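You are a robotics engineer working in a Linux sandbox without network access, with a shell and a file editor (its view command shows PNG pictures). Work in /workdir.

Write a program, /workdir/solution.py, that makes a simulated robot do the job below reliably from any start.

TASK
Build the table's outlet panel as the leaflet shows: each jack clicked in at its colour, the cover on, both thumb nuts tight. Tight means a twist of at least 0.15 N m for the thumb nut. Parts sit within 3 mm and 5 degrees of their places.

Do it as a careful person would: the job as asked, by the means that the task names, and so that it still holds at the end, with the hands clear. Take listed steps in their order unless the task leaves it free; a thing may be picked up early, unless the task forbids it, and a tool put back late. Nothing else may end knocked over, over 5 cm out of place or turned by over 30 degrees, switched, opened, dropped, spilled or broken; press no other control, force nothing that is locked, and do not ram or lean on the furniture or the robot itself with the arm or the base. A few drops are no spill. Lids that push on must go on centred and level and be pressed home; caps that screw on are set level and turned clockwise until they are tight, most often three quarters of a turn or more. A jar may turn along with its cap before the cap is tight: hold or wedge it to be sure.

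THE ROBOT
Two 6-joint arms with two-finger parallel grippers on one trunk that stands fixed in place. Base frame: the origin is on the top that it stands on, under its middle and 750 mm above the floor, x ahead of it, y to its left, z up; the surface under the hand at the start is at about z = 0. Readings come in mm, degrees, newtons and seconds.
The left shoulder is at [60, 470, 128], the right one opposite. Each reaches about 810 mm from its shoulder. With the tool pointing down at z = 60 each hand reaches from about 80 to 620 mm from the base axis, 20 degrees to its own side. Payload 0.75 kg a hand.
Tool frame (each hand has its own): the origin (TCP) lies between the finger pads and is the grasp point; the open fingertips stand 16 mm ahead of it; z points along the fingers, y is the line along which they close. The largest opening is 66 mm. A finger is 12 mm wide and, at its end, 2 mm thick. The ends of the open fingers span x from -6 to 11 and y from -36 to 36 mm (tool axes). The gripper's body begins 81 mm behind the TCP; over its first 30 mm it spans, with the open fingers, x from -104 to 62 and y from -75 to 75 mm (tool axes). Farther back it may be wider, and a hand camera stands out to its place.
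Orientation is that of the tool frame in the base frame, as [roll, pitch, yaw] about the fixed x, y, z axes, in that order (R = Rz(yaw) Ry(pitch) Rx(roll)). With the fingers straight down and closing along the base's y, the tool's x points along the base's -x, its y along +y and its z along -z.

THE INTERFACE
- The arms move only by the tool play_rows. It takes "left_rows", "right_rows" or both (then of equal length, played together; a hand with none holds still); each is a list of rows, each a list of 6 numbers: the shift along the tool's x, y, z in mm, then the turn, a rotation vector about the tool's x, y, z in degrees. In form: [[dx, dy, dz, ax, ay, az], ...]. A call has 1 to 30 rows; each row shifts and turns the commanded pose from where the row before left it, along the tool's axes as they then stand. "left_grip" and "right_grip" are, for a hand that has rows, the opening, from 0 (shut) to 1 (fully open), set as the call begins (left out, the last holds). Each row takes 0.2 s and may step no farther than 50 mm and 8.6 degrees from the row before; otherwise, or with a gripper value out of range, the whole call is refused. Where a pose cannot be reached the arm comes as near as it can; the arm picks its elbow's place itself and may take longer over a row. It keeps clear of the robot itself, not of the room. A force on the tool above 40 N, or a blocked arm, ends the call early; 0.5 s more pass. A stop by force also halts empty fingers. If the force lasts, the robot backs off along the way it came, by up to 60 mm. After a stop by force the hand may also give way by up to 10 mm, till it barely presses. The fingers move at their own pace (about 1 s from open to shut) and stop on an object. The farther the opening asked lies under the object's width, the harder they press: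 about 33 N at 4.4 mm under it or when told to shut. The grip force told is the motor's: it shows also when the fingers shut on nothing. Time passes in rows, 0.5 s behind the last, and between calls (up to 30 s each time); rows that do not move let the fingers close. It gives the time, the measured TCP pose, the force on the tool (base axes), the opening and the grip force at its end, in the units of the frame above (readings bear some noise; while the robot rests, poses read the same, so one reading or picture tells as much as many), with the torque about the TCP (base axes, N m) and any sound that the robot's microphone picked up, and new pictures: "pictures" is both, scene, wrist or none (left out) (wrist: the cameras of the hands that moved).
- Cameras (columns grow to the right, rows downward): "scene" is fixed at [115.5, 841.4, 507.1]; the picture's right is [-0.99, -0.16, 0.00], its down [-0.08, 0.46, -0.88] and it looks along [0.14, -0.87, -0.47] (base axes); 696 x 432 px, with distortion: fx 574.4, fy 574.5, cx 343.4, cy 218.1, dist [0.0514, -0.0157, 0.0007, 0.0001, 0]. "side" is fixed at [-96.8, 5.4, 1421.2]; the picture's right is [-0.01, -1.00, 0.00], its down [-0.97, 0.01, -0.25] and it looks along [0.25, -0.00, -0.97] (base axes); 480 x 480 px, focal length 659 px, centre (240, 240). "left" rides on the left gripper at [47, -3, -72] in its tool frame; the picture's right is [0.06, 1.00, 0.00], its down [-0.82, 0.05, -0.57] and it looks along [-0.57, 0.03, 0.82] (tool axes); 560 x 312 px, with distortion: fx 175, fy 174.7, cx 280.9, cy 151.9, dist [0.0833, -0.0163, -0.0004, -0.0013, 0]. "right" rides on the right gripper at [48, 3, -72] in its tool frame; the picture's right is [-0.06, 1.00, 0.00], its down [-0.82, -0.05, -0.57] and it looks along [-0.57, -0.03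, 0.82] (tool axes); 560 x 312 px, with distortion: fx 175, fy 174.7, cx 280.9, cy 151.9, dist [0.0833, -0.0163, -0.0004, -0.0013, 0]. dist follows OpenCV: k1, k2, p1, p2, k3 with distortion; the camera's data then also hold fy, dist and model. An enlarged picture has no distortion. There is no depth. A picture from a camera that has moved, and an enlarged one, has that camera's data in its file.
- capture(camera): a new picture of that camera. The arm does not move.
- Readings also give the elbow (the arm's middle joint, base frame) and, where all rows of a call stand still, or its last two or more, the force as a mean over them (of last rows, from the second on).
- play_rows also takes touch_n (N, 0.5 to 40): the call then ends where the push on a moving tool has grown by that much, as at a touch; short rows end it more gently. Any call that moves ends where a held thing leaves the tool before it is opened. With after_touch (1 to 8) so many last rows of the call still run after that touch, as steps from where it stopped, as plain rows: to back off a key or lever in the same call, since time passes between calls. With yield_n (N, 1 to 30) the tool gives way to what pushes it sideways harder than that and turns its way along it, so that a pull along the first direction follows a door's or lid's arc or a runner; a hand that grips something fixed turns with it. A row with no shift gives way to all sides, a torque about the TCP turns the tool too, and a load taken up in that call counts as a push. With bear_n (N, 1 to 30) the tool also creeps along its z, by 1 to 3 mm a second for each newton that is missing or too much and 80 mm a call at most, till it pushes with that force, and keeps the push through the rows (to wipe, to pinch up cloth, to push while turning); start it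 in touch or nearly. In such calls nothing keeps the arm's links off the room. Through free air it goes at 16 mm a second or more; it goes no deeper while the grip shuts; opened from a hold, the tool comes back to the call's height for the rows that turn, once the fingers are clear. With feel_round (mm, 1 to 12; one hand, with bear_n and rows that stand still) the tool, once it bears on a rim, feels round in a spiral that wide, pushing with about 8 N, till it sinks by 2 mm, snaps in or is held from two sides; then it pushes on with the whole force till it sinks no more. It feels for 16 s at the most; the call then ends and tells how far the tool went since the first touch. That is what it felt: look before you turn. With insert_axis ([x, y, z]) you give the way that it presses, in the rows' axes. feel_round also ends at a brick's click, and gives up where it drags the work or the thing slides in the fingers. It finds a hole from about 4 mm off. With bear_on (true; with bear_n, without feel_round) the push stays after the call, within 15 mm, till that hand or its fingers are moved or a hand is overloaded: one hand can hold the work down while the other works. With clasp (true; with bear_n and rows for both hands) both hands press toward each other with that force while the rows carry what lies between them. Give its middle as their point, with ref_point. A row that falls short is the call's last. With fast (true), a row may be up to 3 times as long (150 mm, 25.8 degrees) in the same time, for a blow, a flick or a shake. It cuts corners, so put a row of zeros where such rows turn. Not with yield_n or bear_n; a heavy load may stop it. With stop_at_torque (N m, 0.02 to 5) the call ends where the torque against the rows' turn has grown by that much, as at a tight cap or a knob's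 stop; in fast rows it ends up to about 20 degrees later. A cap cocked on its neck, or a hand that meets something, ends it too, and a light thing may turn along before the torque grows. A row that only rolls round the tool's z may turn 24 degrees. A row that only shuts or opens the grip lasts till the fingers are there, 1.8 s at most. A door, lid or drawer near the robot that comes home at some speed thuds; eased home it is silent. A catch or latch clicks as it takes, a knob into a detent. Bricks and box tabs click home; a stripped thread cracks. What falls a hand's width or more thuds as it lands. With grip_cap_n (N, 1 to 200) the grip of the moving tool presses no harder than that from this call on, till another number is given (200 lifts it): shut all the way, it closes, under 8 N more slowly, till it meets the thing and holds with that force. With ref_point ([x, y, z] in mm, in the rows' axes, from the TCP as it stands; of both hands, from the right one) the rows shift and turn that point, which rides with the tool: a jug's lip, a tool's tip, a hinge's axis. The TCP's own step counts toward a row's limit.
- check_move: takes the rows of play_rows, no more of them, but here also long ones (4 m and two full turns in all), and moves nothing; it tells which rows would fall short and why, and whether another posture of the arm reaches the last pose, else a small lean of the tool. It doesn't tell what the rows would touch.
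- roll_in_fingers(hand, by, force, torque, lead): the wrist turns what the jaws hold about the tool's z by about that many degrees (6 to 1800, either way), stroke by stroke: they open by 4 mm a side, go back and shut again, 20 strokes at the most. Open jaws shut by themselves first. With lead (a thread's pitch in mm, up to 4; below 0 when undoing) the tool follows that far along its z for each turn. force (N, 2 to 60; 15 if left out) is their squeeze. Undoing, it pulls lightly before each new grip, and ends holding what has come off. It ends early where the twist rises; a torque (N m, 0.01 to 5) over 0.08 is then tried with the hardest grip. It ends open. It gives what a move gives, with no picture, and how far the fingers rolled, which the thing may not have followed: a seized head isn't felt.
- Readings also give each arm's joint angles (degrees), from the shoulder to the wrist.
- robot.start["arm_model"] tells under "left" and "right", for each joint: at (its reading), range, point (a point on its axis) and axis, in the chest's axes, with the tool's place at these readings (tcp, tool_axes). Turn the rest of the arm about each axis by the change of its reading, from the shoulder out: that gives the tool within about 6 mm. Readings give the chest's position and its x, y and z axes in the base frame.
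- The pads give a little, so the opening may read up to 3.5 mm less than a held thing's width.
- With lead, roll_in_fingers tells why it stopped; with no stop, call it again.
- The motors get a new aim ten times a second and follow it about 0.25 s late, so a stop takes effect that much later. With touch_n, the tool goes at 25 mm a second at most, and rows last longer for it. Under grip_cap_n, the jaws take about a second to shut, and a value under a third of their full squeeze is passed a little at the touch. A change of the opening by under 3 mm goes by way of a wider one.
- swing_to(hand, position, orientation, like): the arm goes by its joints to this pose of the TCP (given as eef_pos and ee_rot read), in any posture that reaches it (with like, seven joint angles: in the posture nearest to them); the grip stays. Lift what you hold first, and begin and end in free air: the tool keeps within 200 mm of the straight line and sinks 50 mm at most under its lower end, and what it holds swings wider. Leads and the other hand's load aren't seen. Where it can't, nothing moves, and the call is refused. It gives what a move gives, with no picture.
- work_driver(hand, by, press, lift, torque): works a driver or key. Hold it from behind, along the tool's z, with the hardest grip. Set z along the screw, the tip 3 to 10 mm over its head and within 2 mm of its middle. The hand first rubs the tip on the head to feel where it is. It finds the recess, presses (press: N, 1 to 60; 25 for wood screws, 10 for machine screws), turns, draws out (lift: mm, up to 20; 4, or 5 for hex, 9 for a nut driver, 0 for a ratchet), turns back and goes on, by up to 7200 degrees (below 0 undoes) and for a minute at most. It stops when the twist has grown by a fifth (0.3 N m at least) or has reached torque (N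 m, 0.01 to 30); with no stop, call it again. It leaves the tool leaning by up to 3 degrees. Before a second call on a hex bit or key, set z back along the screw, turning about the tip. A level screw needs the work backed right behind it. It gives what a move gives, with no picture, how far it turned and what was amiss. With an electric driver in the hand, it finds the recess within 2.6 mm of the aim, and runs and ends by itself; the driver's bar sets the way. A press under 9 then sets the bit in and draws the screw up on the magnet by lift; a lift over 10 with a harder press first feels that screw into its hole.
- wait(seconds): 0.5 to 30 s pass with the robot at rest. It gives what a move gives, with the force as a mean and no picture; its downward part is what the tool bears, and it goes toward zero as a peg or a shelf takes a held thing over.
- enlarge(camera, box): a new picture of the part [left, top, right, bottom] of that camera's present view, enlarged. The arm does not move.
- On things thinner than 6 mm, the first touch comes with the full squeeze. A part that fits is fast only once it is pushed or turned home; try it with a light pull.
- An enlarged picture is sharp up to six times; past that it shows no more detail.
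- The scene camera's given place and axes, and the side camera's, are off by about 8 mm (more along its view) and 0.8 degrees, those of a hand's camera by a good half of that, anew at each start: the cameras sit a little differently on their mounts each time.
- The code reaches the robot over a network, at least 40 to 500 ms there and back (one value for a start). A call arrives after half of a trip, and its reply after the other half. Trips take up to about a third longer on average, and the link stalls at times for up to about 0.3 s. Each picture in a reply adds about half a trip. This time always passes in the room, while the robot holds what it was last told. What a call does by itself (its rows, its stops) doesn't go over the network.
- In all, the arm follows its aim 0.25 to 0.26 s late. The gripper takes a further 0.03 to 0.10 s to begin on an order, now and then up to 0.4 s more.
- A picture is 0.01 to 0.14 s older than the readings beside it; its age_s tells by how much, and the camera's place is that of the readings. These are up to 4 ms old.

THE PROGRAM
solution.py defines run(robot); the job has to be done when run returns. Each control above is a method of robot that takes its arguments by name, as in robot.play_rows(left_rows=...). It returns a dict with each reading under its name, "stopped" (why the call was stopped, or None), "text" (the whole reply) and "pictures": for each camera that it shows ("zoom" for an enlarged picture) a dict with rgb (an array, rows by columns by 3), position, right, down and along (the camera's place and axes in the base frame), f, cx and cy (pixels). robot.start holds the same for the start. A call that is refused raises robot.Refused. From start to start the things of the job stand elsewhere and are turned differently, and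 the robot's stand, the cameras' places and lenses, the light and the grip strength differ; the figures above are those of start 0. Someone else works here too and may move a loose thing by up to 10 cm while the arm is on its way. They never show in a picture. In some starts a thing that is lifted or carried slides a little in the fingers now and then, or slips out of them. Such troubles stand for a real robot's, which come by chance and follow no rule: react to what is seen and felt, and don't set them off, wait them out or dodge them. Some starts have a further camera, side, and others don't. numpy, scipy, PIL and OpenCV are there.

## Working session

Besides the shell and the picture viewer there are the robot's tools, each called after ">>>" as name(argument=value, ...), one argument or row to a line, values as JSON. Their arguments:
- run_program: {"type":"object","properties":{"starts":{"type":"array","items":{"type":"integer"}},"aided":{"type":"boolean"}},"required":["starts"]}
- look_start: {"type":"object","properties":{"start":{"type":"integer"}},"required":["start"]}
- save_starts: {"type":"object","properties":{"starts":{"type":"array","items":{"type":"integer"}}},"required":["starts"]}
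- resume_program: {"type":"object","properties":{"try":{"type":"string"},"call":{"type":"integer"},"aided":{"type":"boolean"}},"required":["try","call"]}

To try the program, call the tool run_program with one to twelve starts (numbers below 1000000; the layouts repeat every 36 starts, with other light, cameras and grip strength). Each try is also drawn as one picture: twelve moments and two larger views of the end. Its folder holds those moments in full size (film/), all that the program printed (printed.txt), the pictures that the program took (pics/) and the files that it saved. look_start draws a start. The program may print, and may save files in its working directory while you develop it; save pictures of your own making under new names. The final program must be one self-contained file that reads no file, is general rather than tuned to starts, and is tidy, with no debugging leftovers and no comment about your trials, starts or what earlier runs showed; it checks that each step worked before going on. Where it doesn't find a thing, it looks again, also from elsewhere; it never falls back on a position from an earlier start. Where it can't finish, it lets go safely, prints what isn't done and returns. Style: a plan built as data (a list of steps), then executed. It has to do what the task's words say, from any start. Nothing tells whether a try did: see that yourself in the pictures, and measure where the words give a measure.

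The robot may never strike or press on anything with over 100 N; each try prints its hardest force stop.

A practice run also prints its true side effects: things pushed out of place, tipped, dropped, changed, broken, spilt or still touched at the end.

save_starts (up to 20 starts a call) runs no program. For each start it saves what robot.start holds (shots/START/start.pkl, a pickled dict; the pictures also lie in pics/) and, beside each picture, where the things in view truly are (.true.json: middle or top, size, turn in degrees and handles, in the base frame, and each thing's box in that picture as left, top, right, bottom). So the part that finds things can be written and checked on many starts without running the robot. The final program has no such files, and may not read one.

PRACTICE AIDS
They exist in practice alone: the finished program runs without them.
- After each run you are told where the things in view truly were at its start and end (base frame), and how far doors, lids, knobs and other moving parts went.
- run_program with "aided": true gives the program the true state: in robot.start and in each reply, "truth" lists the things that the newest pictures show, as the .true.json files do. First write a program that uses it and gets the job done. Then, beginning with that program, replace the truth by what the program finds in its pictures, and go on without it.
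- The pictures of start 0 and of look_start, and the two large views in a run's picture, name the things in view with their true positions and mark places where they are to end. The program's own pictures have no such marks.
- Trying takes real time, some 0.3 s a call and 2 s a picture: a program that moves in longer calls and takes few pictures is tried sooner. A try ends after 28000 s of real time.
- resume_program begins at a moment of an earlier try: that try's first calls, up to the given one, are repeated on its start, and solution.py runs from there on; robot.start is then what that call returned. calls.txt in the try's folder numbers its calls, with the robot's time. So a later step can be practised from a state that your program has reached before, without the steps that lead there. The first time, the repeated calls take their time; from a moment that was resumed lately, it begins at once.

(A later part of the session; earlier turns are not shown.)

```bash
cd /workdir; cat src/a_geom.py src/b_models.py src/c_fit.py
```

```text
from collections import namedtuple
from functools import cached_property, lru_cache
from itertools import product

import cv2
import numpy as np
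from scipy.ndimage import gaussian_filter1d, maximum_filter, minimum_filter
from scipy.optimize import least_squares
from scipy.spatial.transform import Rotation


# ---------------------------------------------------------------- poses (mm, degrees)

def pose(position=(0, 0, 0), rotation=None):
    T = np.eye(4)
    T[:3, 3] = position
    if rotation is not None:
        T[:3, :3] = rotation
    return T


def turn(vector):
    return cv2.Rodrigues(np.radians(np.asarray(vector, float)))[0]


def turn_of(R):
    return Rotation.from_matrix(R).as_rotvec(degrees=True)


def step(six):
    return pose(six[:3], turn(six[3:]))


def step_of(T):
    return np.r_[T[:3, 3], turn_of(T[:3, :3])]


def inv(T):
    return pose(-T[:3, :3].T @ T[:3, 3], T[:3, :3].T)


def apply(T, points):
    return np.asarray(points, float) @ T[:3, :3].T + T[:3, 3]


def flat(x, y, z, yaw=0.0):
    return pose((x, y, z), turn((0, 0, yaw)))


def yaw_of(T):
    return np.degrees(np.arctan2(T[1, 0], T[0, 0]))


def lean_of(T):
    return np.degrees(np.arccos(np.clip(T[2, 2], -1, 1)))


def wrap(angle, period=360.0):
    return (angle + period / 2) % period - period / 2


def raised(T, height):
    return pose((0, 0, height)) @ T


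def levelled(T):
    return flat(*T[:2, 3], 0, yaw_of(T))


def norm(v, axis=-1):
    return np.sqrt(np.add.reduce(np.square(v), axis))


# ---------------------------------------------------------------- shapes of the parts
# A part's origin is the middle of its foot; x runs along the panel, y across it, z up.

WHITE, GREY, BLACK, DARK = (200, 200, 195), (150, 153, 155), (42, 44, 48), (10, 10, 10)
RED, YELLOW, BLUE, GREEN = (165, 48, 44), (185, 158, 42), (48, 85, 150), (42, 120, 58)
PURPLE, ORANGE, BRASS = (105, 60, 140), (170, 90, 35), (185, 150, 55)
STEEL, ALUMINIUM, SLATE, TABLE = (150, 152, 155), (185, 192, 200), (85, 90, 95), (125, 122, 115)


def shade(colour, factor):
    return tuple(factor * c for c in colour)


def box(size_x, size_y, z0, z1, colour, x=0.0, y=0.0, disc=False, top=None):
    """A box, an upright cylinder, or a taper whose top is given as (size_x, size_y, x, y)."""
    def ring(sx, sy, mx, my, z):
        return [(mx + i * sx / 2, my + j * sy / 2, z) for i, j in ((-1, -1), (1, -1), (1, 1), (-1, 1))]
    return ring(size_x, size_y, x, y, z0) + ring(*(top or (size_x, size_y, x, y)), z1), colour, disc


def patch(size_x, size_y, z, colour, x=0.0, y=0.0, disc=False):
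    return box(size_x, size_y, z, z + 0.02, colour, x, y, disc)


class Shape:
    """Convex solids, with points along their edges."""

    def __init__(self, solids, spacing=1.0):
        self.corners, self.colour, self.disc = (np.array([s[i] for s in solids]) for i in range(3))
        self.lo, self.hi = self.corners.min(1), self.corners.max(1)
        self.size = self.hi.max(0) - self.lo.min(0)
        self.main_colour = self.colour[(self.hi - self.lo).prod(1).argmax()]
        faces = self.corners[:, [(0, 1, 4), (1, 2, 5), (2, 3, 6), (3, 0, 7), (0, 2, 1), (4, 5, 6)]]
        self.normals = np.cross(faces[:, :, 1] - faces[:, :, 0], faces[:, :, 2] - faces[:, :, 0])
        self.normals /= norm(self.normals)[..., None]
        self.levels = (self.normals * faces[:, :, 0]).sum(-1)
        self.spacing = spacing
        runs = [run for k in range(len(solids)) for run in self._runs(k)]
        self.points, self.tangents = (np.concatenate([r[i] for r in runs]) for i in (0, 1))
        self.run = np.concatenate([np.full(len(r[0]), i) for i, r in enumerate(runs)])

    def _line(self, a, b):
        n = max(1, int(norm(b - a) / self.spacing + 0.37))
        return a + np.outer((np.arange(n) + 0.5) / n, b - a), np.tile((b - a) / norm(b - a), (n, 1))

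    def _runs(self, k):
        corners, lo, hi = self.corners[k], self.lo[k], self.hi[k]
        solid = hi[2] - lo[2] > 0.1
        for first in (4, 0) if solid else (4,):
            if self.disc[k]:
                for a in np.linspace(0, 2 * np.pi, 48, endpoint=False).reshape(16, 3):
                    c, s = np.cos(a), np.sin(a)
                    yield (corners[first:first + 4].mean(0) + np.c_[c, s, 0 * a] * (hi[0] - lo[0]) / 2,
                           np.c_[-s, c, 0 * a])
                continue
            for i in range(4):
                yield self._line(corners[first + i], corners[first + (i + 1) % 4])
                if first == 0:
                    yield self._line(corners[i], corners[i + 4])

    def edges(self, eye):
        """Edge points, their tangents and run numbers, with the cylinders' outlines seen from eye."""
        parts = [(self.points, self.tangents, self.run)]
        for k in np.flatnonzero(self.disc & (self.hi[:, 2] - self.lo[:, 2] > 3)):
            mid, r = (self.lo[k] + self.hi[k])[:2] / 2, (self.hi[k, 0] - self.lo[k, 0]) / 2
            away = eye[:2] - mid
            if norm(away) > 1.5 * r:
                for sign in (-1, 1):
                    a = np.arctan2(away[1], away[0]) + sign * np.arccos(r / norm(away))
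                    foot = mid + r * np.array([np.cos(a), np.sin(a)])
                    p, t = self._line(np.r_[foot, self.lo[k, 2]], np.r_[foot, self.hi[k, 2]])
                    parts.append((p, t, np.full(len(p), self.run[-1] + len(parts))))
        return (np.concatenate([p[i] for p in parts]) for i in range(3))

    def cast(self, eye, rays, up):
        """For each ray: how far it is to the first surface, and the colour expected there under light from above."""
        slope = (self.normals.transpose(1, 0, 2) @ rays.T).astype(np.float32) + 1e-9
        t = (self.levels - self.normals @ eye).T[..., None].astype(np.float32) / slope
        near, far = np.where(slope < 0, t, -np.inf), np.where(slope > 0, t, np.inf)
        for k in np.flatnonzero(self.disc):
            off = eye[:2] - (self.lo[k] + self.hi[k])[:2] / 2
            a, b = (rays[:, :2] ** 2).sum(1) + 1e-12, rays[:, :2] @ off
            root = b ** 2 - a * (off @ off - ((self.hi[k, 0] - self.lo[k, 0]) / 2) ** 2)
            half = np.sqrt(np.maximum(root, 0))
            near[:4, k], far[:4, k] = np.where(root > 0, (-b - half) / a, np.inf), (half - b) / a
        enter = near.max(0)
        enter[(enter > far.min(0)) | (enter < 0)] = np.inf
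        first, each = enter.argmin(0), np.arange(len(rays))
        lit = self.normals[first, near[:, first, each].argmax(0)] @ up > 0.95 * abs(up).max()
        return enter[first, each], self.colour[first] * np.where(lit, 1.0, 0.55)[:, None]


MODULE_TOP, SHOULDER, BAY_FLOOR, BAY_TOP, STUD_TOP = 36.5, 32.0, 8.0, 19.7, 54.0
FINGER_TIP, FINGER_X = 16.0, 3.5
STUD_X, PORT_X, PORT_Y, PORT_FLOOR, COVER_FOOT, COVER_TOP = 168.45, 11.0, 2.95, 19.0, 19.5, 42.8


def block(size_x, size_y, height, colour):
    """A box with a chamfered foot."""
    return [box(size_x - 2, size_y - 2, 0, 1, shade(colour, 0.6), top=(size_x, size_y, 0, 0)),
            box(size_x, size_y, 1, height, colour)]


def module(width, colour, *marks):
    return Shape(block(width, 42, SHOULDER, colour) + [box(width, 37.2, SHOULDER, MODULE_TOP, colour)]
                 + [patch(sx, sy, MODULE_TOP + 0.01 * k, *rest) for k, (sx, sy, *rest) in enumerate(marks)])


def carrier(colour, left, right):
    ports = [(16.2, 18.3, shade(colour, 0.45), x, PORT_Y) for x in (-PORT_X, PORT_X)]
    return module(45, colour, *ports, (16, 7, left, -PORT_X, -12.9), (16, 7, right, PORT_X, -12.9))


def jack(colour):
    return Shape(block(15, 17, 26, colour) + [patch(11.9, 8.3, 26, tuple(0.25 * np.array(colour) + (25, 22, 8)))], 0.7)


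def chassis():
    ribs = [box(1.4, 43.3, BAY_FLOOR, BAY_TOP, SLATE, x)
            for x in (-100.7, -53.15, -28.15, -3.18, 3.18, 28.15, 75.65, 123.15)]
    solids = [box(374.5, 91.6, 0, BAY_FLOOR + 0.4, shade(SLATE, 0.85))] + ribs
    for s, colour in ((-1, (190, 75, 70)), (1, (60, 120, 185))):
        solids += [box(374.6, 3.85, BAY_FLOOR, BAY_TOP, SLATE, 0, s * 23.575),
                   box(5.4, 43.3, BAY_FLOOR, BAY_TOP, SLATE, s * 150.1),
                   box(3.3, 43.3, BAY_FLOOR, BAY_TOP, SLATE, s * 185.65),
                   box(6, 6, BAY_FLOOR, STUD_TOP - 0.8, STEEL, s * STUD_X, disc=True),
                   patch(4.2, 4.2, STUD_TOP + 0.2, ALUMINIUM, s * STUD_X, disc=True),
                   patch(146.1, 12, BAY_FLOOR + 0.45, colour, s * 77.15, -35.93)]
    return Shape(solids, 2.0)


def cover():
    solids, top = [], COVER_TOP - COVER_FOOT
    for s in (-1, 1):
        solids += [box(374.4, 5.85, top - 3, top, ALUMINIUM, 0, s * 22.575),
                   box(374.4, 3.85, 0, top - 3, ALUMINIUM, 0, s * 23.575),
                   box(38.8, 39.3, top - 3, top, ALUMINIUM, s * 167.8),
                   box(3.3, 43.3, 0, top - 3, ALUMINIUM, s * 185.55),
                   patch(8.1, 8.1, top, shade(ALUMINIUM, 0.3), s * STUD_X, disc=True)]
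    return Shape(solids, 2.0)


def fingers(opening, whole=True):
    """The two fingers in the tool's frame: their tapered ends, and if whole their knuckles too."""
    solids = []
    for s in (-1, 1):
        solids.append(box(28.9, 13.3, -24, FINGER_TIP, DARK, FINGER_X, s * (opening / 2 + 8.85),
                          top=(10.2, 1.2, FINGER_X, s * (opening / 2 + 0.6))))
        if whole:
            solids.append(box(46, 20, -55, -24, DARK, FINGER_X, s * (opening / 2 + 13),
                              top=(32, 18, FINGER_X, s * (opening / 2 + 11))))
    shape = Shape(solids)
    ends = shape.points[:, 2] > -19.5
    shape.points, shape.tangents, shape.run = shape.points[ends], shape.tangents[ends], shape.run[ends]
    return shape


HOLDER = Shape([box(30, 54, 0, 9.45, TABLE)])
COUNTERSINK = Shape([patch(10.8, 10.8, 32, DARK, disc=True)], 0.7)
STUD = Shape([box(6, 6, COVER_TOP - 2, STUD_TOP - 0.8, STEEL, disc=True), patch(4.2, 4.2, STUD_TOP + 0.2, ALUMINIUM, disc=True)], 0.7)
SHAPES = {
    "chassis": chassis(),
    "cover": cover(),
    "mains": module(45, WHITE, (33.5, 33.5, shade(WHITE, 0.75), 0, 0, True)),
    "white carrier": carrier(WHITE, RED, YELLOW),
    "black carrier": carrier(BLACK, BLUE, GREEN),
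    "fuse": module(22.4, RED, (15, 15, shade(SLATE, 0.7), 0, 0, True)),
    "video": module(22.4, PURPLE, (6.3, 15.4, DARK)),
    "end block": Shape(block(29.8, 41.8, 32, BLACK) + [patch(9.2, 9.2, z, DARK, disc=True) for z in (-0.02, 32)]),
    "charger": module(22.4, BLACK, *[(13.5, 6.1, DARK, 0, y) for y in (-8.1, 8.1)],
                      *[(10.5, 2.2, GREY, 0, y) for y in (-8.1, 8.1)]),
    "barrier": Shape([box(4, 41.8, 0.4, 9.5, ORANGE), box(4, 41.8, 9.5, 31.2, ORANGE),
                      box(4, 41.8, 31.2, 32, ORANGE, top=(2.4, 40.2, 0, 0))]),
    "nut": Shape([box(14, 14, 0, 3.5, shade(BRASS, 0.8), disc=True), box(24.1, 24.1, 3.5, 14.5, BRASS, disc=True),
                  *[patch(7.4, 7.4, z, (30, 25, 15), disc=True) for z in (-0.02, 14.5)]]),
    "red jack": jack(RED),
    "yellow jack": jack(YELLOW),
    "blue jack": jack(BLUE),
    "green jack": jack(GREEN),
    "blank": module(22.4, GREY),
}
# ---------------------------------------------------------------- fitting shapes to a picture

def log_colour(rgb):
    return np.log(np.asarray(rgb, np.float32) + 12)


def white_balance(rgb):
    """The gains that give the picture's plain parts the table's tint."""
    some = np.float32(rgb[::6, ::6].reshape(-1, 3))
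    plain = some[(np.ptp(log_colour(some), axis=1) < 0.5) & (some.mean(1) > 45)]
    gains = np.median(np.log(TABLE) - np.log(plain), 0) if len(plain) > 100 else np.zeros(3)
    return np.exp(gains - gains.mean())


def sample(image, pixels, how=cv2.INTER_LINEAR, border=cv2.BORDER_REPLICATE):
    grid = np.clip(pixels, -1e4, 1e4).astype(np.float32).reshape(len(pixels), -1, 2)
    return cv2.remap(image, grid, None, how, borderMode=border).reshape(pixels.shape[:-1] + image.shape[2:])


class Pinhole:
    """A camera's pose, focal length and centre."""

    def __init__(self, camera, f, centre):
        self.camera, self.f, self.centre = camera, f, centre

    def pixels(self, points):
        p = apply(inv(self.camera), points)
        return self.centre + self.f * p[..., :2] / np.maximum(p[..., 2:], 1.0)

    def rays(self, pixels):
        d = np.concatenate([(pixels - self.centre) / self.f, np.ones(pixels.shape[:-1] + (1,))], -1)
        return d @ self.camera[:3, :3].T

    def on_plane(self, pixels, z):
        rays, eye = self.rays(np.asarray(pixels, float)), self.camera[:3, 3]
        return eye + rays * (z - eye[2]) / np.minimum(rays[..., 2:], -1e-3)

    def cast(self, bodies, pixels):
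        """The depth and the colour that these bodies would show at these pixels."""
        rays = self.rays(pixels)
        depth, colour = np.full(len(rays), np.inf), np.tile(np.array(TABLE, float), (len(rays), 1))
        for shape, T in bodies:
            d, c = shape.cast(apply(inv(T), self.camera[:3, 3]), rays @ T[:3, :3], T[2, :3])
            colour[d < depth], depth = c[d < depth], np.minimum(d, depth)
        return depth, colour


class View(Pinhole):
    """An undistorted picture, and the fingers that stand in it."""

    def __init__(self, picture, camera, fingers=()):
        super().__init__(camera, picture["f"], np.array([picture["cx"], picture["cy"]]) - 0.5)
        self.picture, self.rgb = picture, picture["rgb"]
        self.smooth = cv2.GaussianBlur(self.rgb * np.float32(picture["balance"]), (0, 0), 0.5)
        self.layers = [self.smooth]
        self.free = np.zeros(self.rgb.shape[:2], np.uint8)
        self.free[2:-2, 2:-2] = 1
        self.fingers, self.clear = list(fingers), self.free.copy()
        for shape, T in self.fingers:
            for corners in apply(T, shape.corners):
                cv2.fillConvexPoly(self.clear, cv2.convexHull(self.pixels(corners).astype(np.int32)), 0)
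        self.clear = cv2.erode(self.clear, np.ones((5, 5), np.uint8))

    @cached_property
    def gain(self):
        """The factor that makes the picture's light like that of the table's colour."""
        some = self.smooth[self.clear > 0][::37]
        plain = some[np.ptp(log_colour(some), axis=1) < 0.35].mean(1)
        return float(np.mean(TABLE) / (np.percentile(plain, 65) if len(plain) > 100 else 100))

    def colours(self, pixels):
        return sample(self.smooth, pixels) * self.gain

    def shows(self, pixels, held=False):
        return sample(self.free if held else self.clear, pixels, cv2.INTER_NEAREST, cv2.BORDER_CONSTANT) > 0

    def together_with(self, other):
        """A view with only the edges that both show at the same place: those of a thing in the fingers."""
        both = View(self.picture, self.camera, self.fingers)
        both.layers.append(other.smooth)
        return both


class Roughness(Pinhole):
    """How strong a view's edges are; NaN where it shows nothing."""

    def __init__(self, view):
        super().__init__(view.camera, view.f, view.centre)
        grey = cv2.GaussianBlur(log_colour(view.smooth).mean(2), (0, 0), 0.8)
        self.image = np.where(view.clear > 0, np.hypot(*np.gradient(grey)), np.float32(np.nan))

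    def at(self, points):
        return sample(self.image, self.pixels(points))


class Edges:
    """Short stretches of a shape's visible edges, and how edge-like the picture is across each."""
    GRID = 0.5

    def __init__(self, view, shape, T, others, reach):
        points, tangents, run = shape.edges(apply(inv(T), view.camera[:3, 3]))
        world = apply(T, points)
        uv = view.pixels(world)
        depth = (world - view.camera[:3, 3]) @ view.camera[:3, 2]
        held = len(view.layers) > 1
        keep = np.flatnonzero(view.shows(uv, held) & (depth > 20))
        self.count = 0
        if len(keep) < 8:
            return
        bodies = [(shape, T)] + list(others) + (view.fingers if held else [])
        keep = keep[view.cast(bodies, uv[keep])[0] > depth[keep] - 0.4]
        along = view.pixels(world[keep] + 0.1 * tangents[keep] @ T[:3, :3].T) - uv[keep]
        length = norm(along) * 10 * shape.spacing
        normal = along[:, ::-1] * (1, -1) / (norm(along)[:, None] + 1e-9)
        sides = [view.cast(bodies, uv[keep] + s * normal) for s in (-0.6, 0.6)]
        contrast = log_colour(sides[1][1]) - log_colour(sides[0][1])
        backdrop = np.isinf(sides[0][0]) | np.isinf(sides[1][0])
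        real = ((norm(contrast) > 0.05) | backdrop) & (length > 0.3 * shape.spacing * view.f / depth[keep])
        if real.sum() < 8:
            return
        keep, length, normal, contrast, backdrop = (a[real] for a in (keep, length, normal, contrast, backdrop))
        key = run[keep] * 10000 + (np.cumsum(length) / 14).astype(int)
        firsts = np.flatnonzero(np.diff(key, prepend=-1))
        members = np.diff(firsts, append=len(key))

        def mean(values):
            return np.add.reduceat(values, firsts) / members.reshape((-1,) + (1,) * (values.ndim - 1))

        self.offsets = np.arange(-np.ceil(reach) - 2, np.ceil(reach) + 2.01, self.GRID)
        across = uv[keep, None] + self.offsets[None, :, None] * normal[:, None]
        contrast, backdrop = mean(contrast), mean(backdrop * 1.0) > 0
        sure = norm(contrast) > np.where(backdrop, np.inf if held else 0.9, 0.5)
        self.strength = np.inf
        for layer in view.layers:
            profile = mean(sample(layer, across, cv2.INTER_CUBIC))
            level = gaussian_filter1d(profile, 8 / self.GRID, axis=1, mode="nearest") if reach > 2 else profile.mean(1)[:, None]
            slope = np.gradient(profile, self.GRID, axis=1) / (level + 12)
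            signed = np.einsum("gkc,gc->gk", slope, contrast / (norm(contrast)[:, None] + 1e-9))
            strength = np.where(sure[:, None], np.maximum(signed, -0.15 * signed), 0.7 * norm(slope))
            self.strength = np.minimum(self.strength, strength)
        self.strength *= mean(view.shows(across, held) * 1.0) > 0.7
        self.weight = np.minimum(mean(length) * members / 14, 1.0) * np.where(sure | (backdrop & held), 1.0, 0.5)
        self.pixels_per_mm = view.f / np.median(depth[keep])
        moves = [(view.pixels(apply(T @ step(0.01 * e), points[keep])) - uv[keep]) * 100 for e in np.eye(6)]
        self.jacobian = mean(np.stack([(m * normal).sum(1) for m in moves], 1))
        self.uv, self.normal, self.points = mean(uv[keep]), mean(normal), mean(points[keep])
        self.count = len(members)

    def search(self, mean, spread, rng):
        """The move of the shape, drawn from a prior, under which its edges lie best on the picture's."""
        good = self.strength / (self.strength + 0.06)
        good = np.maximum(good - 0.7 * gaussian_filter1d(good, 6 / self.GRID, axis=1), 0)
        rows, whiten = np.arange(self.count, dtype=np.float32), np.linalg.inv(spread)
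        best, cloud = mean[None], mean + rng.standard_normal((1500, 6)) @ spread.T
        for blur in self.offsets[-1] * np.array([0.12, 0.08, 0.05, 0.03, 0.02, 0.01]):
            blur = max(blur, 0.4)
            smooth = gaussian_filter1d(good, blur / self.GRID, axis=1, output=np.float32)
            cloud = np.vstack([best, cloud])
            at = np.float32(cloud / self.GRID) @ np.float32(self.jacobian.T) - np.float32(self.offsets[0] / self.GRID)
            value = cv2.remap(smooth, at, np.tile(rows, (len(at), 1)), cv2.INTER_NEAREST) @ self.weight / self.weight.sum()
            value -= 0.002 * (((cloud - mean) @ whiten.T) ** 2).sum(1)
            best = cloud[np.argsort(-value)[:25]]
            info = self.jacobian.T @ self.jacobian / self.count / (1.2 * blur) ** 2 * 6 + 2 * whiten.T @ whiten
            cloud = np.repeat(best, 40, 0) + rng.standard_normal((1000, 6)) @ np.linalg.inv(np.linalg.cholesky(info))
        return best[0]

    def peaks(self):
        """Where the nearest clear edge lies across each stretch, and how far it is to be trusted."""
        at = (self.strength * np.exp(-0.5 * (self.offsets / (0.5 * self.offsets[-1])) ** 2))[:, 2:-2].argmax(1) + 2
        rows = np.arange(self.count)
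        at += np.argmax([self.strength[rows, at + k] for k in (-1, 0, 1)], 0) - 1
        a, b, c = (self.strength[rows, at + k] for k in (-1, 0, 1))
        shift = self.offsets[at] + self.GRID * np.clip(0.5 * (a - c) / np.minimum(a - 2 * b + c, -1e-9), -1, 1)
        return shift, (b >= a) * (b >= c) * b ** 2 / (b ** 2 + 0.035 ** 2)


def spread_of(shift, angle, pivot=(0, 0, 0), axes=np.eye(3)):
    """The square root of a prior's covariance, for shifts along these axes of the part and turns about them."""
    turns = axes * np.array(angle)
    return np.block([[axes * np.array(shift), np.cross(pivot, np.radians(turns).T).T], [np.zeros((3, 3)), turns]])


def fit(view, shape, prior, spread, others=(), searches=2):
    """Returns the shape's pose in the view, the share of its edges that were found, and the pose's information."""
    T, rng, whiten = prior, np.random.default_rng(0), np.linalg.inv(spread)
    for k in range(searches):
        probe = Edges(view, shape, T, others, 1)
        if probe.count < 4:
            return prior, 0.0, np.zeros((6, 6))
        narrow = spread * 0.4 ** k
        reach = np.clip(2.5 * np.percentile(norm(probe.jacobian @ narrow), 80), 4, 60)
        T = T @ step(Edges(view, shape, T, others, reach).search(np.zeros(6), narrow, rng))
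    for reach in (2, 1, 1):
        edges = Edges(view, shape, T, others, reach)
        if edges.count < 4:
            return prior, 0.0, np.zeros((6, 6))
        shift, trust = edges.peaks()
        J, move, drift = edges.jacobian, np.zeros(6), step_of(inv(prior) @ T)
        for scale in (1.5, 1.0, 0.7, 0.7):
            w = edges.weight * trust / (1 + ((shift - J @ move) / scale) ** 2) ** 2 / 0.7 ** 2
            info = J.T @ (J * w[:, None])
            move = np.linalg.solve(info + whiten.T @ whiten, J.T @ (w * shift) - whiten.T @ whiten @ drift)
        T = T @ step(move)
    found = (edges.weight * trust * (abs(shift - J @ move) < max(1.1, 0.45 * edges.pixels_per_mm))).sum() / edges.weight.sum()
    return T, found, info
```

```bash
cd /workdir; cat src/d_kin.py src/f_calib.py src/g_find.py
```

```text
# ---------------------------------------------------------------- an arm's kinematics

def about_z(angle):
    c, s = np.cos(np.radians(angle)), np.sin(np.radians(angle))
    return np.array([[c, -s, 0], [s, c, 0], [0, 0, 1]])


def about_y(angle):
    c, s = np.cos(np.radians(angle)), np.sin(np.radians(angle))
    return np.array([[c, 0, s], [0, 1, 0], [-s, 0, c]])


def down(heading, tilt=0.0):
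    """The tool pointing down, turned by heading about the vertical and leaning about its closing line."""
    return about_z(heading) @ about_y(180 + tilt)


class Kinematics:
    """Joint angles are counted about the base's z and y axes, with the arm upright at zero."""

    def __init__(self, start, hand):
        model, used = start["arm_model"][hand], [0, 1, 3, 4, 5, 6]
        at, points, axes, ranges = (np.array(model[k], float)[used] for k in ("at", "point", "axis", "range"))
        T, upright = np.eye(4), []
        for angle, point, axis in zip(at, points, axes):
            upright.append(apply(T, point))
            R = turn(-angle * axis / norm(axis))
            T = T @ pose(point - R @ point, R)
        self.shoulder = np.round(upright[1] + start["chest position"])
        self.upper = (upright[2] - upright[1])[[0, 2]]
        self.fore = upright[4][2] - upright[2][2]
        self.hand = apply(T, model["tcp"])[2] - upright[4][2]
        self.low, self.high = ranges.T

    def tool(self, q):
        swing = about_z(q[0])
        upper, fore = swing @ about_y(q[1]), swing @ about_y(q[1] + q[2])
        R = fore @ about_z(q[3]) @ about_y(q[4]) @ about_z(q[5])
        return pose(self.shoulder + upper[:, [0, 2]] @ self.upper + self.fore * fore[:, 2] + self.hand * R[:, 2], R)

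    def joints(self, T, roll=0.0):
        """The elbow-up joint angles of a tool pose, with the last one nearest to roll; NaN beyond reach."""
        wrist = T[:3, 3] - self.hand * T[:3, 2] - self.shoulder
        out, a, b, c = np.hypot(*wrist[:2]), norm(self.upper), self.fore, norm(wrist)
        if not abs(a - b) < c < a + b:
            return np.full(6, np.nan)
        crook = np.arctan2(*self.upper)
        swing, lift, bend = np.degrees([
            np.arctan2(wrist[1], wrist[0]),
            np.arctan2(out, wrist[2]) - np.arccos((a * a + c * c - b * b) / (2 * a * c)) - crook,
            np.arccos((c * c - a * a - b * b) / (2 * a * b)) + crook])
        R = (about_z(swing) @ about_y(lift + bend)).T @ T[:3, :3]
        twist, nod, last = np.degrees([np.arctan2(R[1, 2], R[0, 2]), np.arccos(np.clip(R[2, 2], -1, 1)),
                                       np.arctan2(R[2, 1], -R[2, 0])])
        return np.array([swing, lift, bend, twist, nod, roll + wrap(last - roll)])
# ---------------------------------------------------------------- finding the chassis, and the arms' errors

ERROR_SIZES = np.array([1, 0.6, 0.5, 3, 2, 3, 0.3, 0.3, 1, 0.3, 0.3, 0.1, 4, 3, 2.5, 0.3, 0.4])


def chassis_by_strips(view):
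    """The chassis's rough pose from its red and blue label strips, or None."""
    r, g, b = np.moveaxis(log_colour(view.smooth), 2, 0)
    bars = []
    for mask in ((r - g > 0.35) & (abs(g - b) < 0.45 * (r - g)), (b - r > 0.45) & (g > r)):
        mask = cv2.morphologyEx(mask.astype(np.uint8) * view.clear, cv2.MORPH_CLOSE, np.ones((7, 9), np.uint8))
        count, labels, stats, _ = cv2.connectedComponentsWithStats(mask)
        blobs = [view.on_plane(np.argwhere(labels == k)[:, ::-1], BAY_FLOOR)[:, :2]
                 for k in range(1, count) if stats[k, cv2.CC_STAT_AREA] > 40]
        bars.append([p for p in blobs if 30 < np.ptp(p, axis=0).max() < 230])
    best, size = None, 0
    for red in bars[0]:
        for blue in bars[1]:
            both = np.vstack([red, blue])
            along = np.linalg.svd(both - both.mean(0), full_matrices=False)[2][0]
            along *= np.sign(along @ (blue.mean(0) - red.mean(0)))
            across = np.array([-along[1], along[0]])
            end, begin = np.percentile(red @ along, 99.5), np.percentile(blue @ along, 0.5)
            if -5 < begin - end < 25 and np.std(both @ across) < 7 and len(both) > size:
                middle = along * (end + begin) / 2 + across * (np.mean(both @ across) + 35.9)
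                best, size = flat(*middle, 0, np.degrees(np.arctan2(along[1], along[0]))), len(both)
    return best


class Calibration:
    """Solves for the chassis's place and each arm's errors from all views of the chassis and the fingers."""

    def __init__(self, arms):
        self.arms, self.views, self.place = arms, [], None
        self.told = {arm: arm.mount for arm in arms}
        self.finger_views = {arm: [] for arm in arms}
        self.covariance = np.diag(np.r_[ERROR_SIZES, ERROR_SIZES, 30, 30, 5] ** 2)

    @property
    def chassis(self):
        return flat(*self.place[:2], 0, self.place[2])

    def seen_from(self, arm, q, unknowns):
        errors = unknowns[:-3].reshape(2, -1)[self.arms.index(arm)]
        return inv(arm.tool_at(q, errors) @ arm.mount) @ flat(*unknowns[-3:-1], 0, unknowns[-1])

    def unknowns(self):
        return np.r_[self.arms[0].errors, self.arms[1].errors, self.place]

    def doubt(self, arm):
        """The spread of where the chassis may appear to this arm's camera now."""
        now = self.unknowns()
        M = self.seen_from(arm, arm.q, now)
        J = np.array([step_of(inv(M) @ self.seen_from(arm, arm.q, now + e)) for e in 1e-3 * np.eye(len(now))]).T * 1e3
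        floor = spread_of(1.5, 0.4, inv(M)[:3, 3])
        return np.linalg.cholesky(J @ self.covariance @ J.T + floor @ floor.T)

    def add_fingers(self, arm, view):
        sure = len(self.finger_views[arm]) > 1
        T, found, info = fit(View(view.picture, view.camera), fingers(arm.opening, False), arm.tool,
                             spread_of(1.5 if sure else 4, 0.4, arm.mount[:3, 3]), searches=2 if sure else 3)
        if found > 0.5:
            self.finger_views[arm].append((inv(view.camera) @ T, np.linalg.cholesky(info + 1e-6 * np.eye(6)).T))

            def misfit(change):
                mount = self.told[arm] @ step(change)
                parts = [root @ step_of(inv(mount @ F)) for F, root in self.finger_views[arm]]
                return np.concatenate([p / np.sqrt(1 + norm(p) / 6) for p in parts] + [change / [3, 3, 5, 0.5, 0.5, 0.5]])

            arm.mount = self.told[arm] @ step(least_squares(misfit, np.zeros(6)).x)
        return found

    def add_chassis(self, arm, view, T, info):
        M = inv(view.camera) @ T
        floor = spread_of(0.4, 0.12, inv(M)[:3, 3])
        root = np.linalg.inv(np.linalg.cholesky(np.linalg.inv(info + 1e-6 * np.eye(6)) + floor @ floor.T))
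        self.views.append((arm, arm.q.copy(), inv(M), root))
        if self.place is None:
            self.place = np.r_[T[:2, 3], yaw_of(T)]

        def misfit(unknowns):
            parts = [root @ step_of(back @ self.seen_from(who, q, unknowns)) for who, q, back, root in self.views]
            return np.concatenate([p / np.sqrt(1 + norm(p) / 5) for p in parts] + [unknowns[:-3] / np.tile(ERROR_SIZES, 2)])

        solved = least_squares(misfit, self.unknowns(), method="lm", xtol=1e-4, ftol=1e-4)
        self.arms[0].errors, self.arms[1].errors, self.place = np.split(solved.x, [len(ERROR_SIZES), -3])
        self.covariance = np.linalg.inv(solved.jac.T @ solved.jac)

    def first_look(self, arm):
        """Finds the chassis without knowing this arm's errors."""
        spots = [(370, -70), (430, -150), (320, 0), (450, 30), (300, -200)]
        for spot in ([] if self.place is None else [self.place[:2] - (20, 0)]) + spots:
            q = arm.facing(np.r_[spot, 0], 300, heading=0)
            if q is None or arm.follow((q, 45)):
                continue
            view = arm.picture(FAR_BOX)
            rough = chassis_by_strips(view)
            if rough is not None:
                turned = spread_of(2, (3, 3, 1), (0, -36, BAY_FLOOR))
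                nearer = np.r_[0.03 * apply(inv(rough), view.camera[:3, 3]), 0, 0, 0]
                spread = np.linalg.cholesky(turned @ turned.T + np.outer(nearer, nearer))
                T, found, info = fit(view, SHAPES["chassis"], rough, spread, searches=4)
                if found > 0.4:
                    self.add_fingers(arm, view)
                    return self.add_chassis(arm, view, T, info / 10)
        raise Trouble("the chassis was not found")

    def look(self, arm, others=()):
        view = arm.picture()
        T, found, info = fit(view, SHAPES["chassis"], self.chassis, self.doubt(arm), others, searches=3)
        self.add_fingers(arm, view)
        if found > 0.5:
            self.add_chassis(arm, view, T, info)
        return found

    def tour(self, arm):
        """Looks at the chassis with the wrist turned and leaning in several ways."""
        side = 1 if arm.hand == "left" else -1
        for x, height, heading, tilt, opening in ((110, 170, 0, 0, 66), (140, 130, -45, -12, 40), (110, 110, -90, 0, 20),
                                                  (150, 120, -90, 15, 50), (60, 110, -90, -15, 30), (130, 110, 90, 0, 66),
                                                  (100, 130, 45, 10, 10), (150, 110, 0, 0, 66)):
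            for outward in (0, 30, 60, 90):
                point = apply(self.chassis, (-side * (x + outward), 0, height))
                q = arm.joints_for(pose(point, down(self.place[2] + 90 + side * heading, tilt)))
                if arm.reaches(q):
                    arm.follow((q, 45), opening=opening)
                    arm.hold_still()
                    self.look(arm)
                    break
# ---------------------------------------------------------------- finding the parts

LEVEL, SPAN = 25.0, 175


class Thing:
    def __init__(self, name, T, score=0.0):
        self.name, self.shape, self.T, self.score = name, SHAPES[name], T, score
        self.fitted = self.askew = self.ends_known = False

    @property
    def middle(self):
        return apply(self.T, (0, 0, self.shape.size[2] / 2))

    @property
    def upright(self):
        return lean_of(self.T) < 30

    @property
    def overturned(self):
        return lean_of(self.T) > 135

    def near(self, other):
        return norm(self.middle - other.middle) < (norm(self.shape.size) + norm(other.shape.size)) / 2

    def rests_on(self, others):
        """Tells whether it neither floats above the table or the others, nor reaches far into them."""
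        far, side = 5000.0, np.arange(-0.5, 0.5, 3 / norm(self.shape.size)) * norm(self.shape.size)
        grid, x, y = np.stack(np.meshgrid(side, side), -1).reshape(-1, 2), *self.middle[:2]
        under = Pinhole(pose((x, y, -far)), far, 0).cast([(self.shape, self.T)], grid)[0] - far
        ground = far - Pinhole(pose((x, y, far), turn((180, 0, 0))), far, 0).cast([(t.shape, t.T) for t in others], grid * (1, -1))[0]
        under, ground = under.reshape(len(side), -1), np.maximum(ground, 2.5).reshape(len(side), -1)
        return (minimum_filter(under, 3) - ground).min() < 10 and (maximum_filter(under, 3) - ground).min() > -8

    def overlaps(self, other):
        if not self.near(other):
            return False
        for a, b in ((self, other), (other, self)):
            inside = abs(apply(inv(a.T), b.middle) - (0, 0, a.shape.size[2] / 2)) - a.shape.size / 2
            if inside.max() < b.shape.size.min() / 2 - 3:
                return True
        return False


def rests(name, lying):
    """The ways a part can rest: its pose under the middle of its upper face, and that face's size and height."""
    size = SHAPES[name].size
    if name == "cover":
        return [(pose((-167.85, 0, 0)), (38.8, 51, 23.3))]
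    found = []
    for R in map(turn, [(0, 0, 0)] + lying * [(90, 0, 0), (0, 90, 0), (180, 0, 0)]):
        upper = abs(R @ size).round(1) - (0, 2.4 * (size[2] > 36 and R[2, 2] > 0.5), 0)
        found.append((pose((0, 0, upper[2] / 2) - R[:, 2] * size[2] / 2, R), tuple(upper)))
    return found


def tones(colours):
    """Brightness, and tint in two components."""
    r, g, b = np.moveaxis(log_colour(colours), -1, 0)
    return (r + g + b) / 3, (r - g) / 2 ** 0.5, (r + g - 2 * b) / 6 ** 0.5


def likeness(seen, expected, brighter=0.0, slack=0.4, tinted=True):
    """From 0 to 1: how well two tones agree, given that light and sheen change brightness and pale the tint."""
    (light, a, b), (light0, a0, b0) = seen, expected
    scale = np.clip((a * a0 + b * b0) / (a0 ** 2 + b0 ** 2 + 1e-6), 0.5, 1.55)
    off = ((a - scale * a0) ** 2 + (b - scale * b0) ** 2) / (0.15 + 0.12 * scale * np.hypot(a0, b0)) ** 2
    return 1 / (1 + off * tinted + ((light - light0 - brighter) / slack) ** 2)


def colour_match(view, shape, T):
    """How well the part's upper side has the colours that it should."""
    box_ = view.pixels(apply(T, shape.corners.reshape(-1, 3)))
    lo, hi = np.maximum(box_.min(0), 0), np.minimum(box_.max(0), view.rgb.shape[1::-1])
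    uv = np.stack(np.meshgrid(*np.linspace(lo, hi, 24).T), -1).reshape(-1, 2)
    depth, expected = view.cast([(shape, T)], uv)
    lit = (abs(expected[:, None] - shape.colour).max(2) < 0.1).any(1)
    keep = view.shows(uv) & np.isfinite(depth) & lit
    if keep.sum() < 8:
        return 0.0
    seen, expected = tones(view.colours(uv[keep])), tones(expected[keep])
    brighter = np.median(seen[0] - expected[0])
    hollow = expected[0] < tones(shape.main_colour)[0] - 0.45
    match = likeness(seen, expected, brighter, tinted=~hollow | (shape.size[0] > 40)).mean() / (1 + (brighter / 0.7) ** 2)
    plain = keep.copy()
    plain[keep] = expected[0] == np.sort(expected[0])[keep.sum() // 2]
    light = seen[0][minimum_filter(plain.reshape(24, 24), 3).ravel()[keep]]
    blemish = np.percentile(abs(light - np.median(light)), 98) if T[2, 2] < 0.87 and len(light) > 30 else 0
    return match / (1 + (blemish / 0.6) ** 4)


def end_for_end(shape, T):
    """The pose with the part's top where its foot was."""
    return T @ pose((0, 0, shape.size[2]), turn((180, 0, 0)))


def bears_marks(shape):
    return bool(np.any(shape.lo[:, 2] > shape.size[2] - 0.1))


def unevenness(view, shape, T):
    """How much the colour varies where the part's top is taken to be."""
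    grid = np.stack(np.meshgrid(*[np.linspace(-side, side, 25) for side in (0.33, 0.3) * shape.size[:2]], 1), -1).reshape(-1, 3)
    seen = log_colour(view.colours(view.pixels(apply(T, grid * (1, 1, shape.size[2])))))
    return (seen - grid @ np.linalg.lstsq(grid, seen, rcond=None)[0]).std()


def outlines(view, sizes):
    """For each size of upper face: how well a rectangle's edges show at each place, and at which turn."""
    eye, centre = view.camera[:3, 3], view.on_plane(view.centre, LEVEL)
    pixel = norm(centre - eye) / 200
    grid = (np.arange(2 * SPAN + 1) - SPAN) * pixel
    plan = centre + np.stack(np.broadcast_arrays(grid[None], grid[:, None], 0), -1)
    uv = view.pixels(plan)
    colours, shown = view.colours(uv), cv2.erode(np.float32(view.shows(uv)), np.ones((3, 3)))
    image = cv2.GaussianBlur(log_colour(colours), (0, 0), 0.5)
    best = {size: np.zeros((2,) + shown.shape, np.float32) for size in sizes}
    for yaw in range(0, 180, 10):
        M = cv2.getRotationMatrix2D((SPAN, SPAN), yaw, 1)
        turned, seen, edges = cv2.warpAffine(image, M, shown.shape), cv2.warpAffine(shown, M, shown.shape), []
        for across in (np.outer(np.ones(5), (-0.1, 0, 0.1)), np.outer((-0.1, 0, 0.1), np.ones(5))):
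            edge = cv2.sqrt(cv2.transform(cv2.filter2D(turned, -1, across) ** 2, np.ones((1, 3)))) * seen
            edges.append(edge / (edge + 0.06))
        edges = [np.maximum(edges[axis] - 0.3 * edges[1 - axis], 0) for axis in (0, 1)]
        for size in sizes:
            half = np.array(size[:2]) / 2 / pixel * (eye[2] - LEVEL) / (eye[2] - size[2] - 2.5)
            sides = []
            for axis in (0, 1):
                along = cv2.blur(edges[axis], (1, max(int(2 * half[1 - axis]) - 4, 1) | 1)[::1 - 2 * axis])
                sides += [np.roll(along, sign * round(half[axis]), 1 - axis) for sign in (-1, 1)]
            score = sum(sides) / 6 + np.minimum(np.minimum(*sides[:2]), np.minimum(*sides[2:])) / 3
            score = cv2.warpAffine(score, M, shown.shape, flags=cv2.WARP_INVERSE_MAP | cv2.INTER_LINEAR)
            np.copyto(best[size][1], yaw, where=score > best[size][0])
            np.maximum(score, best[size][0], out=best[size][0])
    return plan, pixel, tones(colours), best


def guesses(view, lying, levels=(0,)):
    """(score, name, rest, place, view) where the view may show a part; lying tells for each name if it may lie."""
    ways = [(name, raised(rest, level), (*size[:2], size[2] + level))
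            for name in lying for rest, size in rests(name, lying[name]) for level in levels]
    plan, pixel, colours, best = outlines(view, {size for _, _, size in ways})
    eye, found = view.camera[:3, 3], []
    alike = {name: np.float32(likeness(colours, tones(SHAPES[name].main_colour), slack=0.6)) for name in lying}
    for name, rest, size in ways:
        score, yaws = best[size]
        score = score * cv2.blur(alike[name], (int(min(size[:2]) / pixel) | 1,) * 2) ** 0.7
        peaks = np.argwhere((score == cv2.dilate(score, np.ones((7, 7)))) & (score > 0.1))
        for row, column in peaks[np.argsort(-score[tuple(peaks.T)])][:8]:
            x, y, _ = eye + (plan[row, column] - eye) * (eye[2] - size[2] - 2.5) / (eye[2] - LEVEL)
            found.append((score[row, column], name, rest, flat(x, y, 2.5, yaws[row, column]), view))
    return found


def examine(view, name, T, shift, angle, others=(), searches=2, colour_weight=0.5, lean=0.5):
    """A resting part fitted to the view, with a score for its edges and colours."""
    shape = SHAPES[name]
    pivot, rise = np.array([0, 0, shape.size[2] / 2]), min(shift, 2.5) + 0.4 * (lean - 0.5)
    leans = [lean, lean]
    if name == "cover":
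        pivot[0] = np.clip(apply(inv(T), view.on_plane(view.centre, 24))[0], -STUD_X, STUD_X)
        leans[1] = max(0.5, lean / 3)
    if (name == "barrier" or "jack" in name) and T[2, 2] > 0.9 and lean < 1:
        others, leans = list(others) + [(HOLDER, T)], [1.5, 1.5]
    spread = spread_of((shift, shift, rise), (*leans, angle), pivot, (inv(T) @ levelled(T))[:3, :3])
    T, found, _ = fit(view, shape, T, spread, others, searches)
    if lean > 1:
        colour_weight *= 0 if name in ("nut", "cover") else 0.5
    thing = Thing(name, T, found * colour_match(view, shape, T) ** colour_weight)
    thing.askew = lean > 1
    return thing


def best_views(views, thing):
    """The views that show the whole thing, the sharpest first."""
    corners = apply(thing.T, thing.shape.corners.reshape(-1, 3))
    shown = [(view.shows(view.pixels(corners)).mean(), view) for view in views]
    shown.sort(key=lambda pair: norm(pair[1].camera[:3, 3] - thing.middle) / (pair[0] + 0.01))
    return [view for share, view in shown if share > (0.3 if thing.name == "cover" else 0.7)]


def confirm(views, view, name, T, around=lambda view: (), lean=0.5):
    """The part fitted to a view, scored by that view and by the best of the others; around gives what may hide it."""
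    thing = examine(view, name, T, 3, 5, around(view), 2 + (lean > 1), lean=lean)
    for other in [v for v in best_views(views, thing) if v is not view][:1 if thing.score > 0.4 else 0]:
        again = examine(other, name, thing.T, 2, 2, around(other), lean=min(lean, 3))
        worse, thing = sorted((thing, again), key=lambda t: t.score)
        thing.score += 0.3 * (worse.score - thing.score)
    return thing


def find_parts(views, wanted, allowed):
    """The likely parts on the table in the views, best first; wanted is {name: (how many, may be lying)}."""
    lying = {name: may_lie for name, (_, may_lie) in wanted.items()}
    pool = sorted((guess for view in views for guess in guesses(view, lying)), key=lambda guess: -guess[0])
    found = []
    for name, (count, may_lie) in wanted.items():
        shape, options = SHAPES[name], []
        sure = [t for t in found if t.score > 0.7]
        for score, _, rest, place, view in (guess for guess in pool if guess[1] == name):
            rough = Thing(name, place @ rest)
            if len(options) < (360 if may_lie else 180) and allowed(rough) and not any(t.overlaps(rough) for t in sure):
                top = rough.middle * (1, 1, 2)
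                as_foot = (view.on_plane(view.pixels(top), 0) - top) * (1, 1, 0)
                for shift, yaw in product([0 * as_foot] + [as_foot] * int(norm(as_foot) > 6), (0, 90, 180, 270)):
                    T = pose(shift) @ place @ flat(0, 0, 0, yaw) @ rest
                    options.append((Thing(name, T, score * colour_match(view, shape, T) ** 2), view))
        tried, good = [], 0
        for rough, view in sorted(options, key=lambda option: -option[0].score):
            there = [t for t in tried if t.overlaps(rough) and (t.upright, t.overturned) == (rough.upright, rough.overturned)]
            if len(there) >= (1 if any(t.score > 0.78 for t in there) else 3):
                continue
            if len(tried) >= 4 * count + 6 + 6 * may_lie or (good >= count and not any(t.overlaps(rough) for t in tried)):
                continue
            tried.append(confirm(views, view, name, rough.T))
            good += tried[-1].score > 0.78 and not there
        found += [thing for thing in tried if allowed(thing)]
    chosen = []
    for thing in sorted(found, key=lambda t: -t.score - 0.05 * t.upright):
        if thing.score > 0.35 and not any(thing.overlaps(t) for t in chosen):
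            chosen.append(thing)
    return chosen
```

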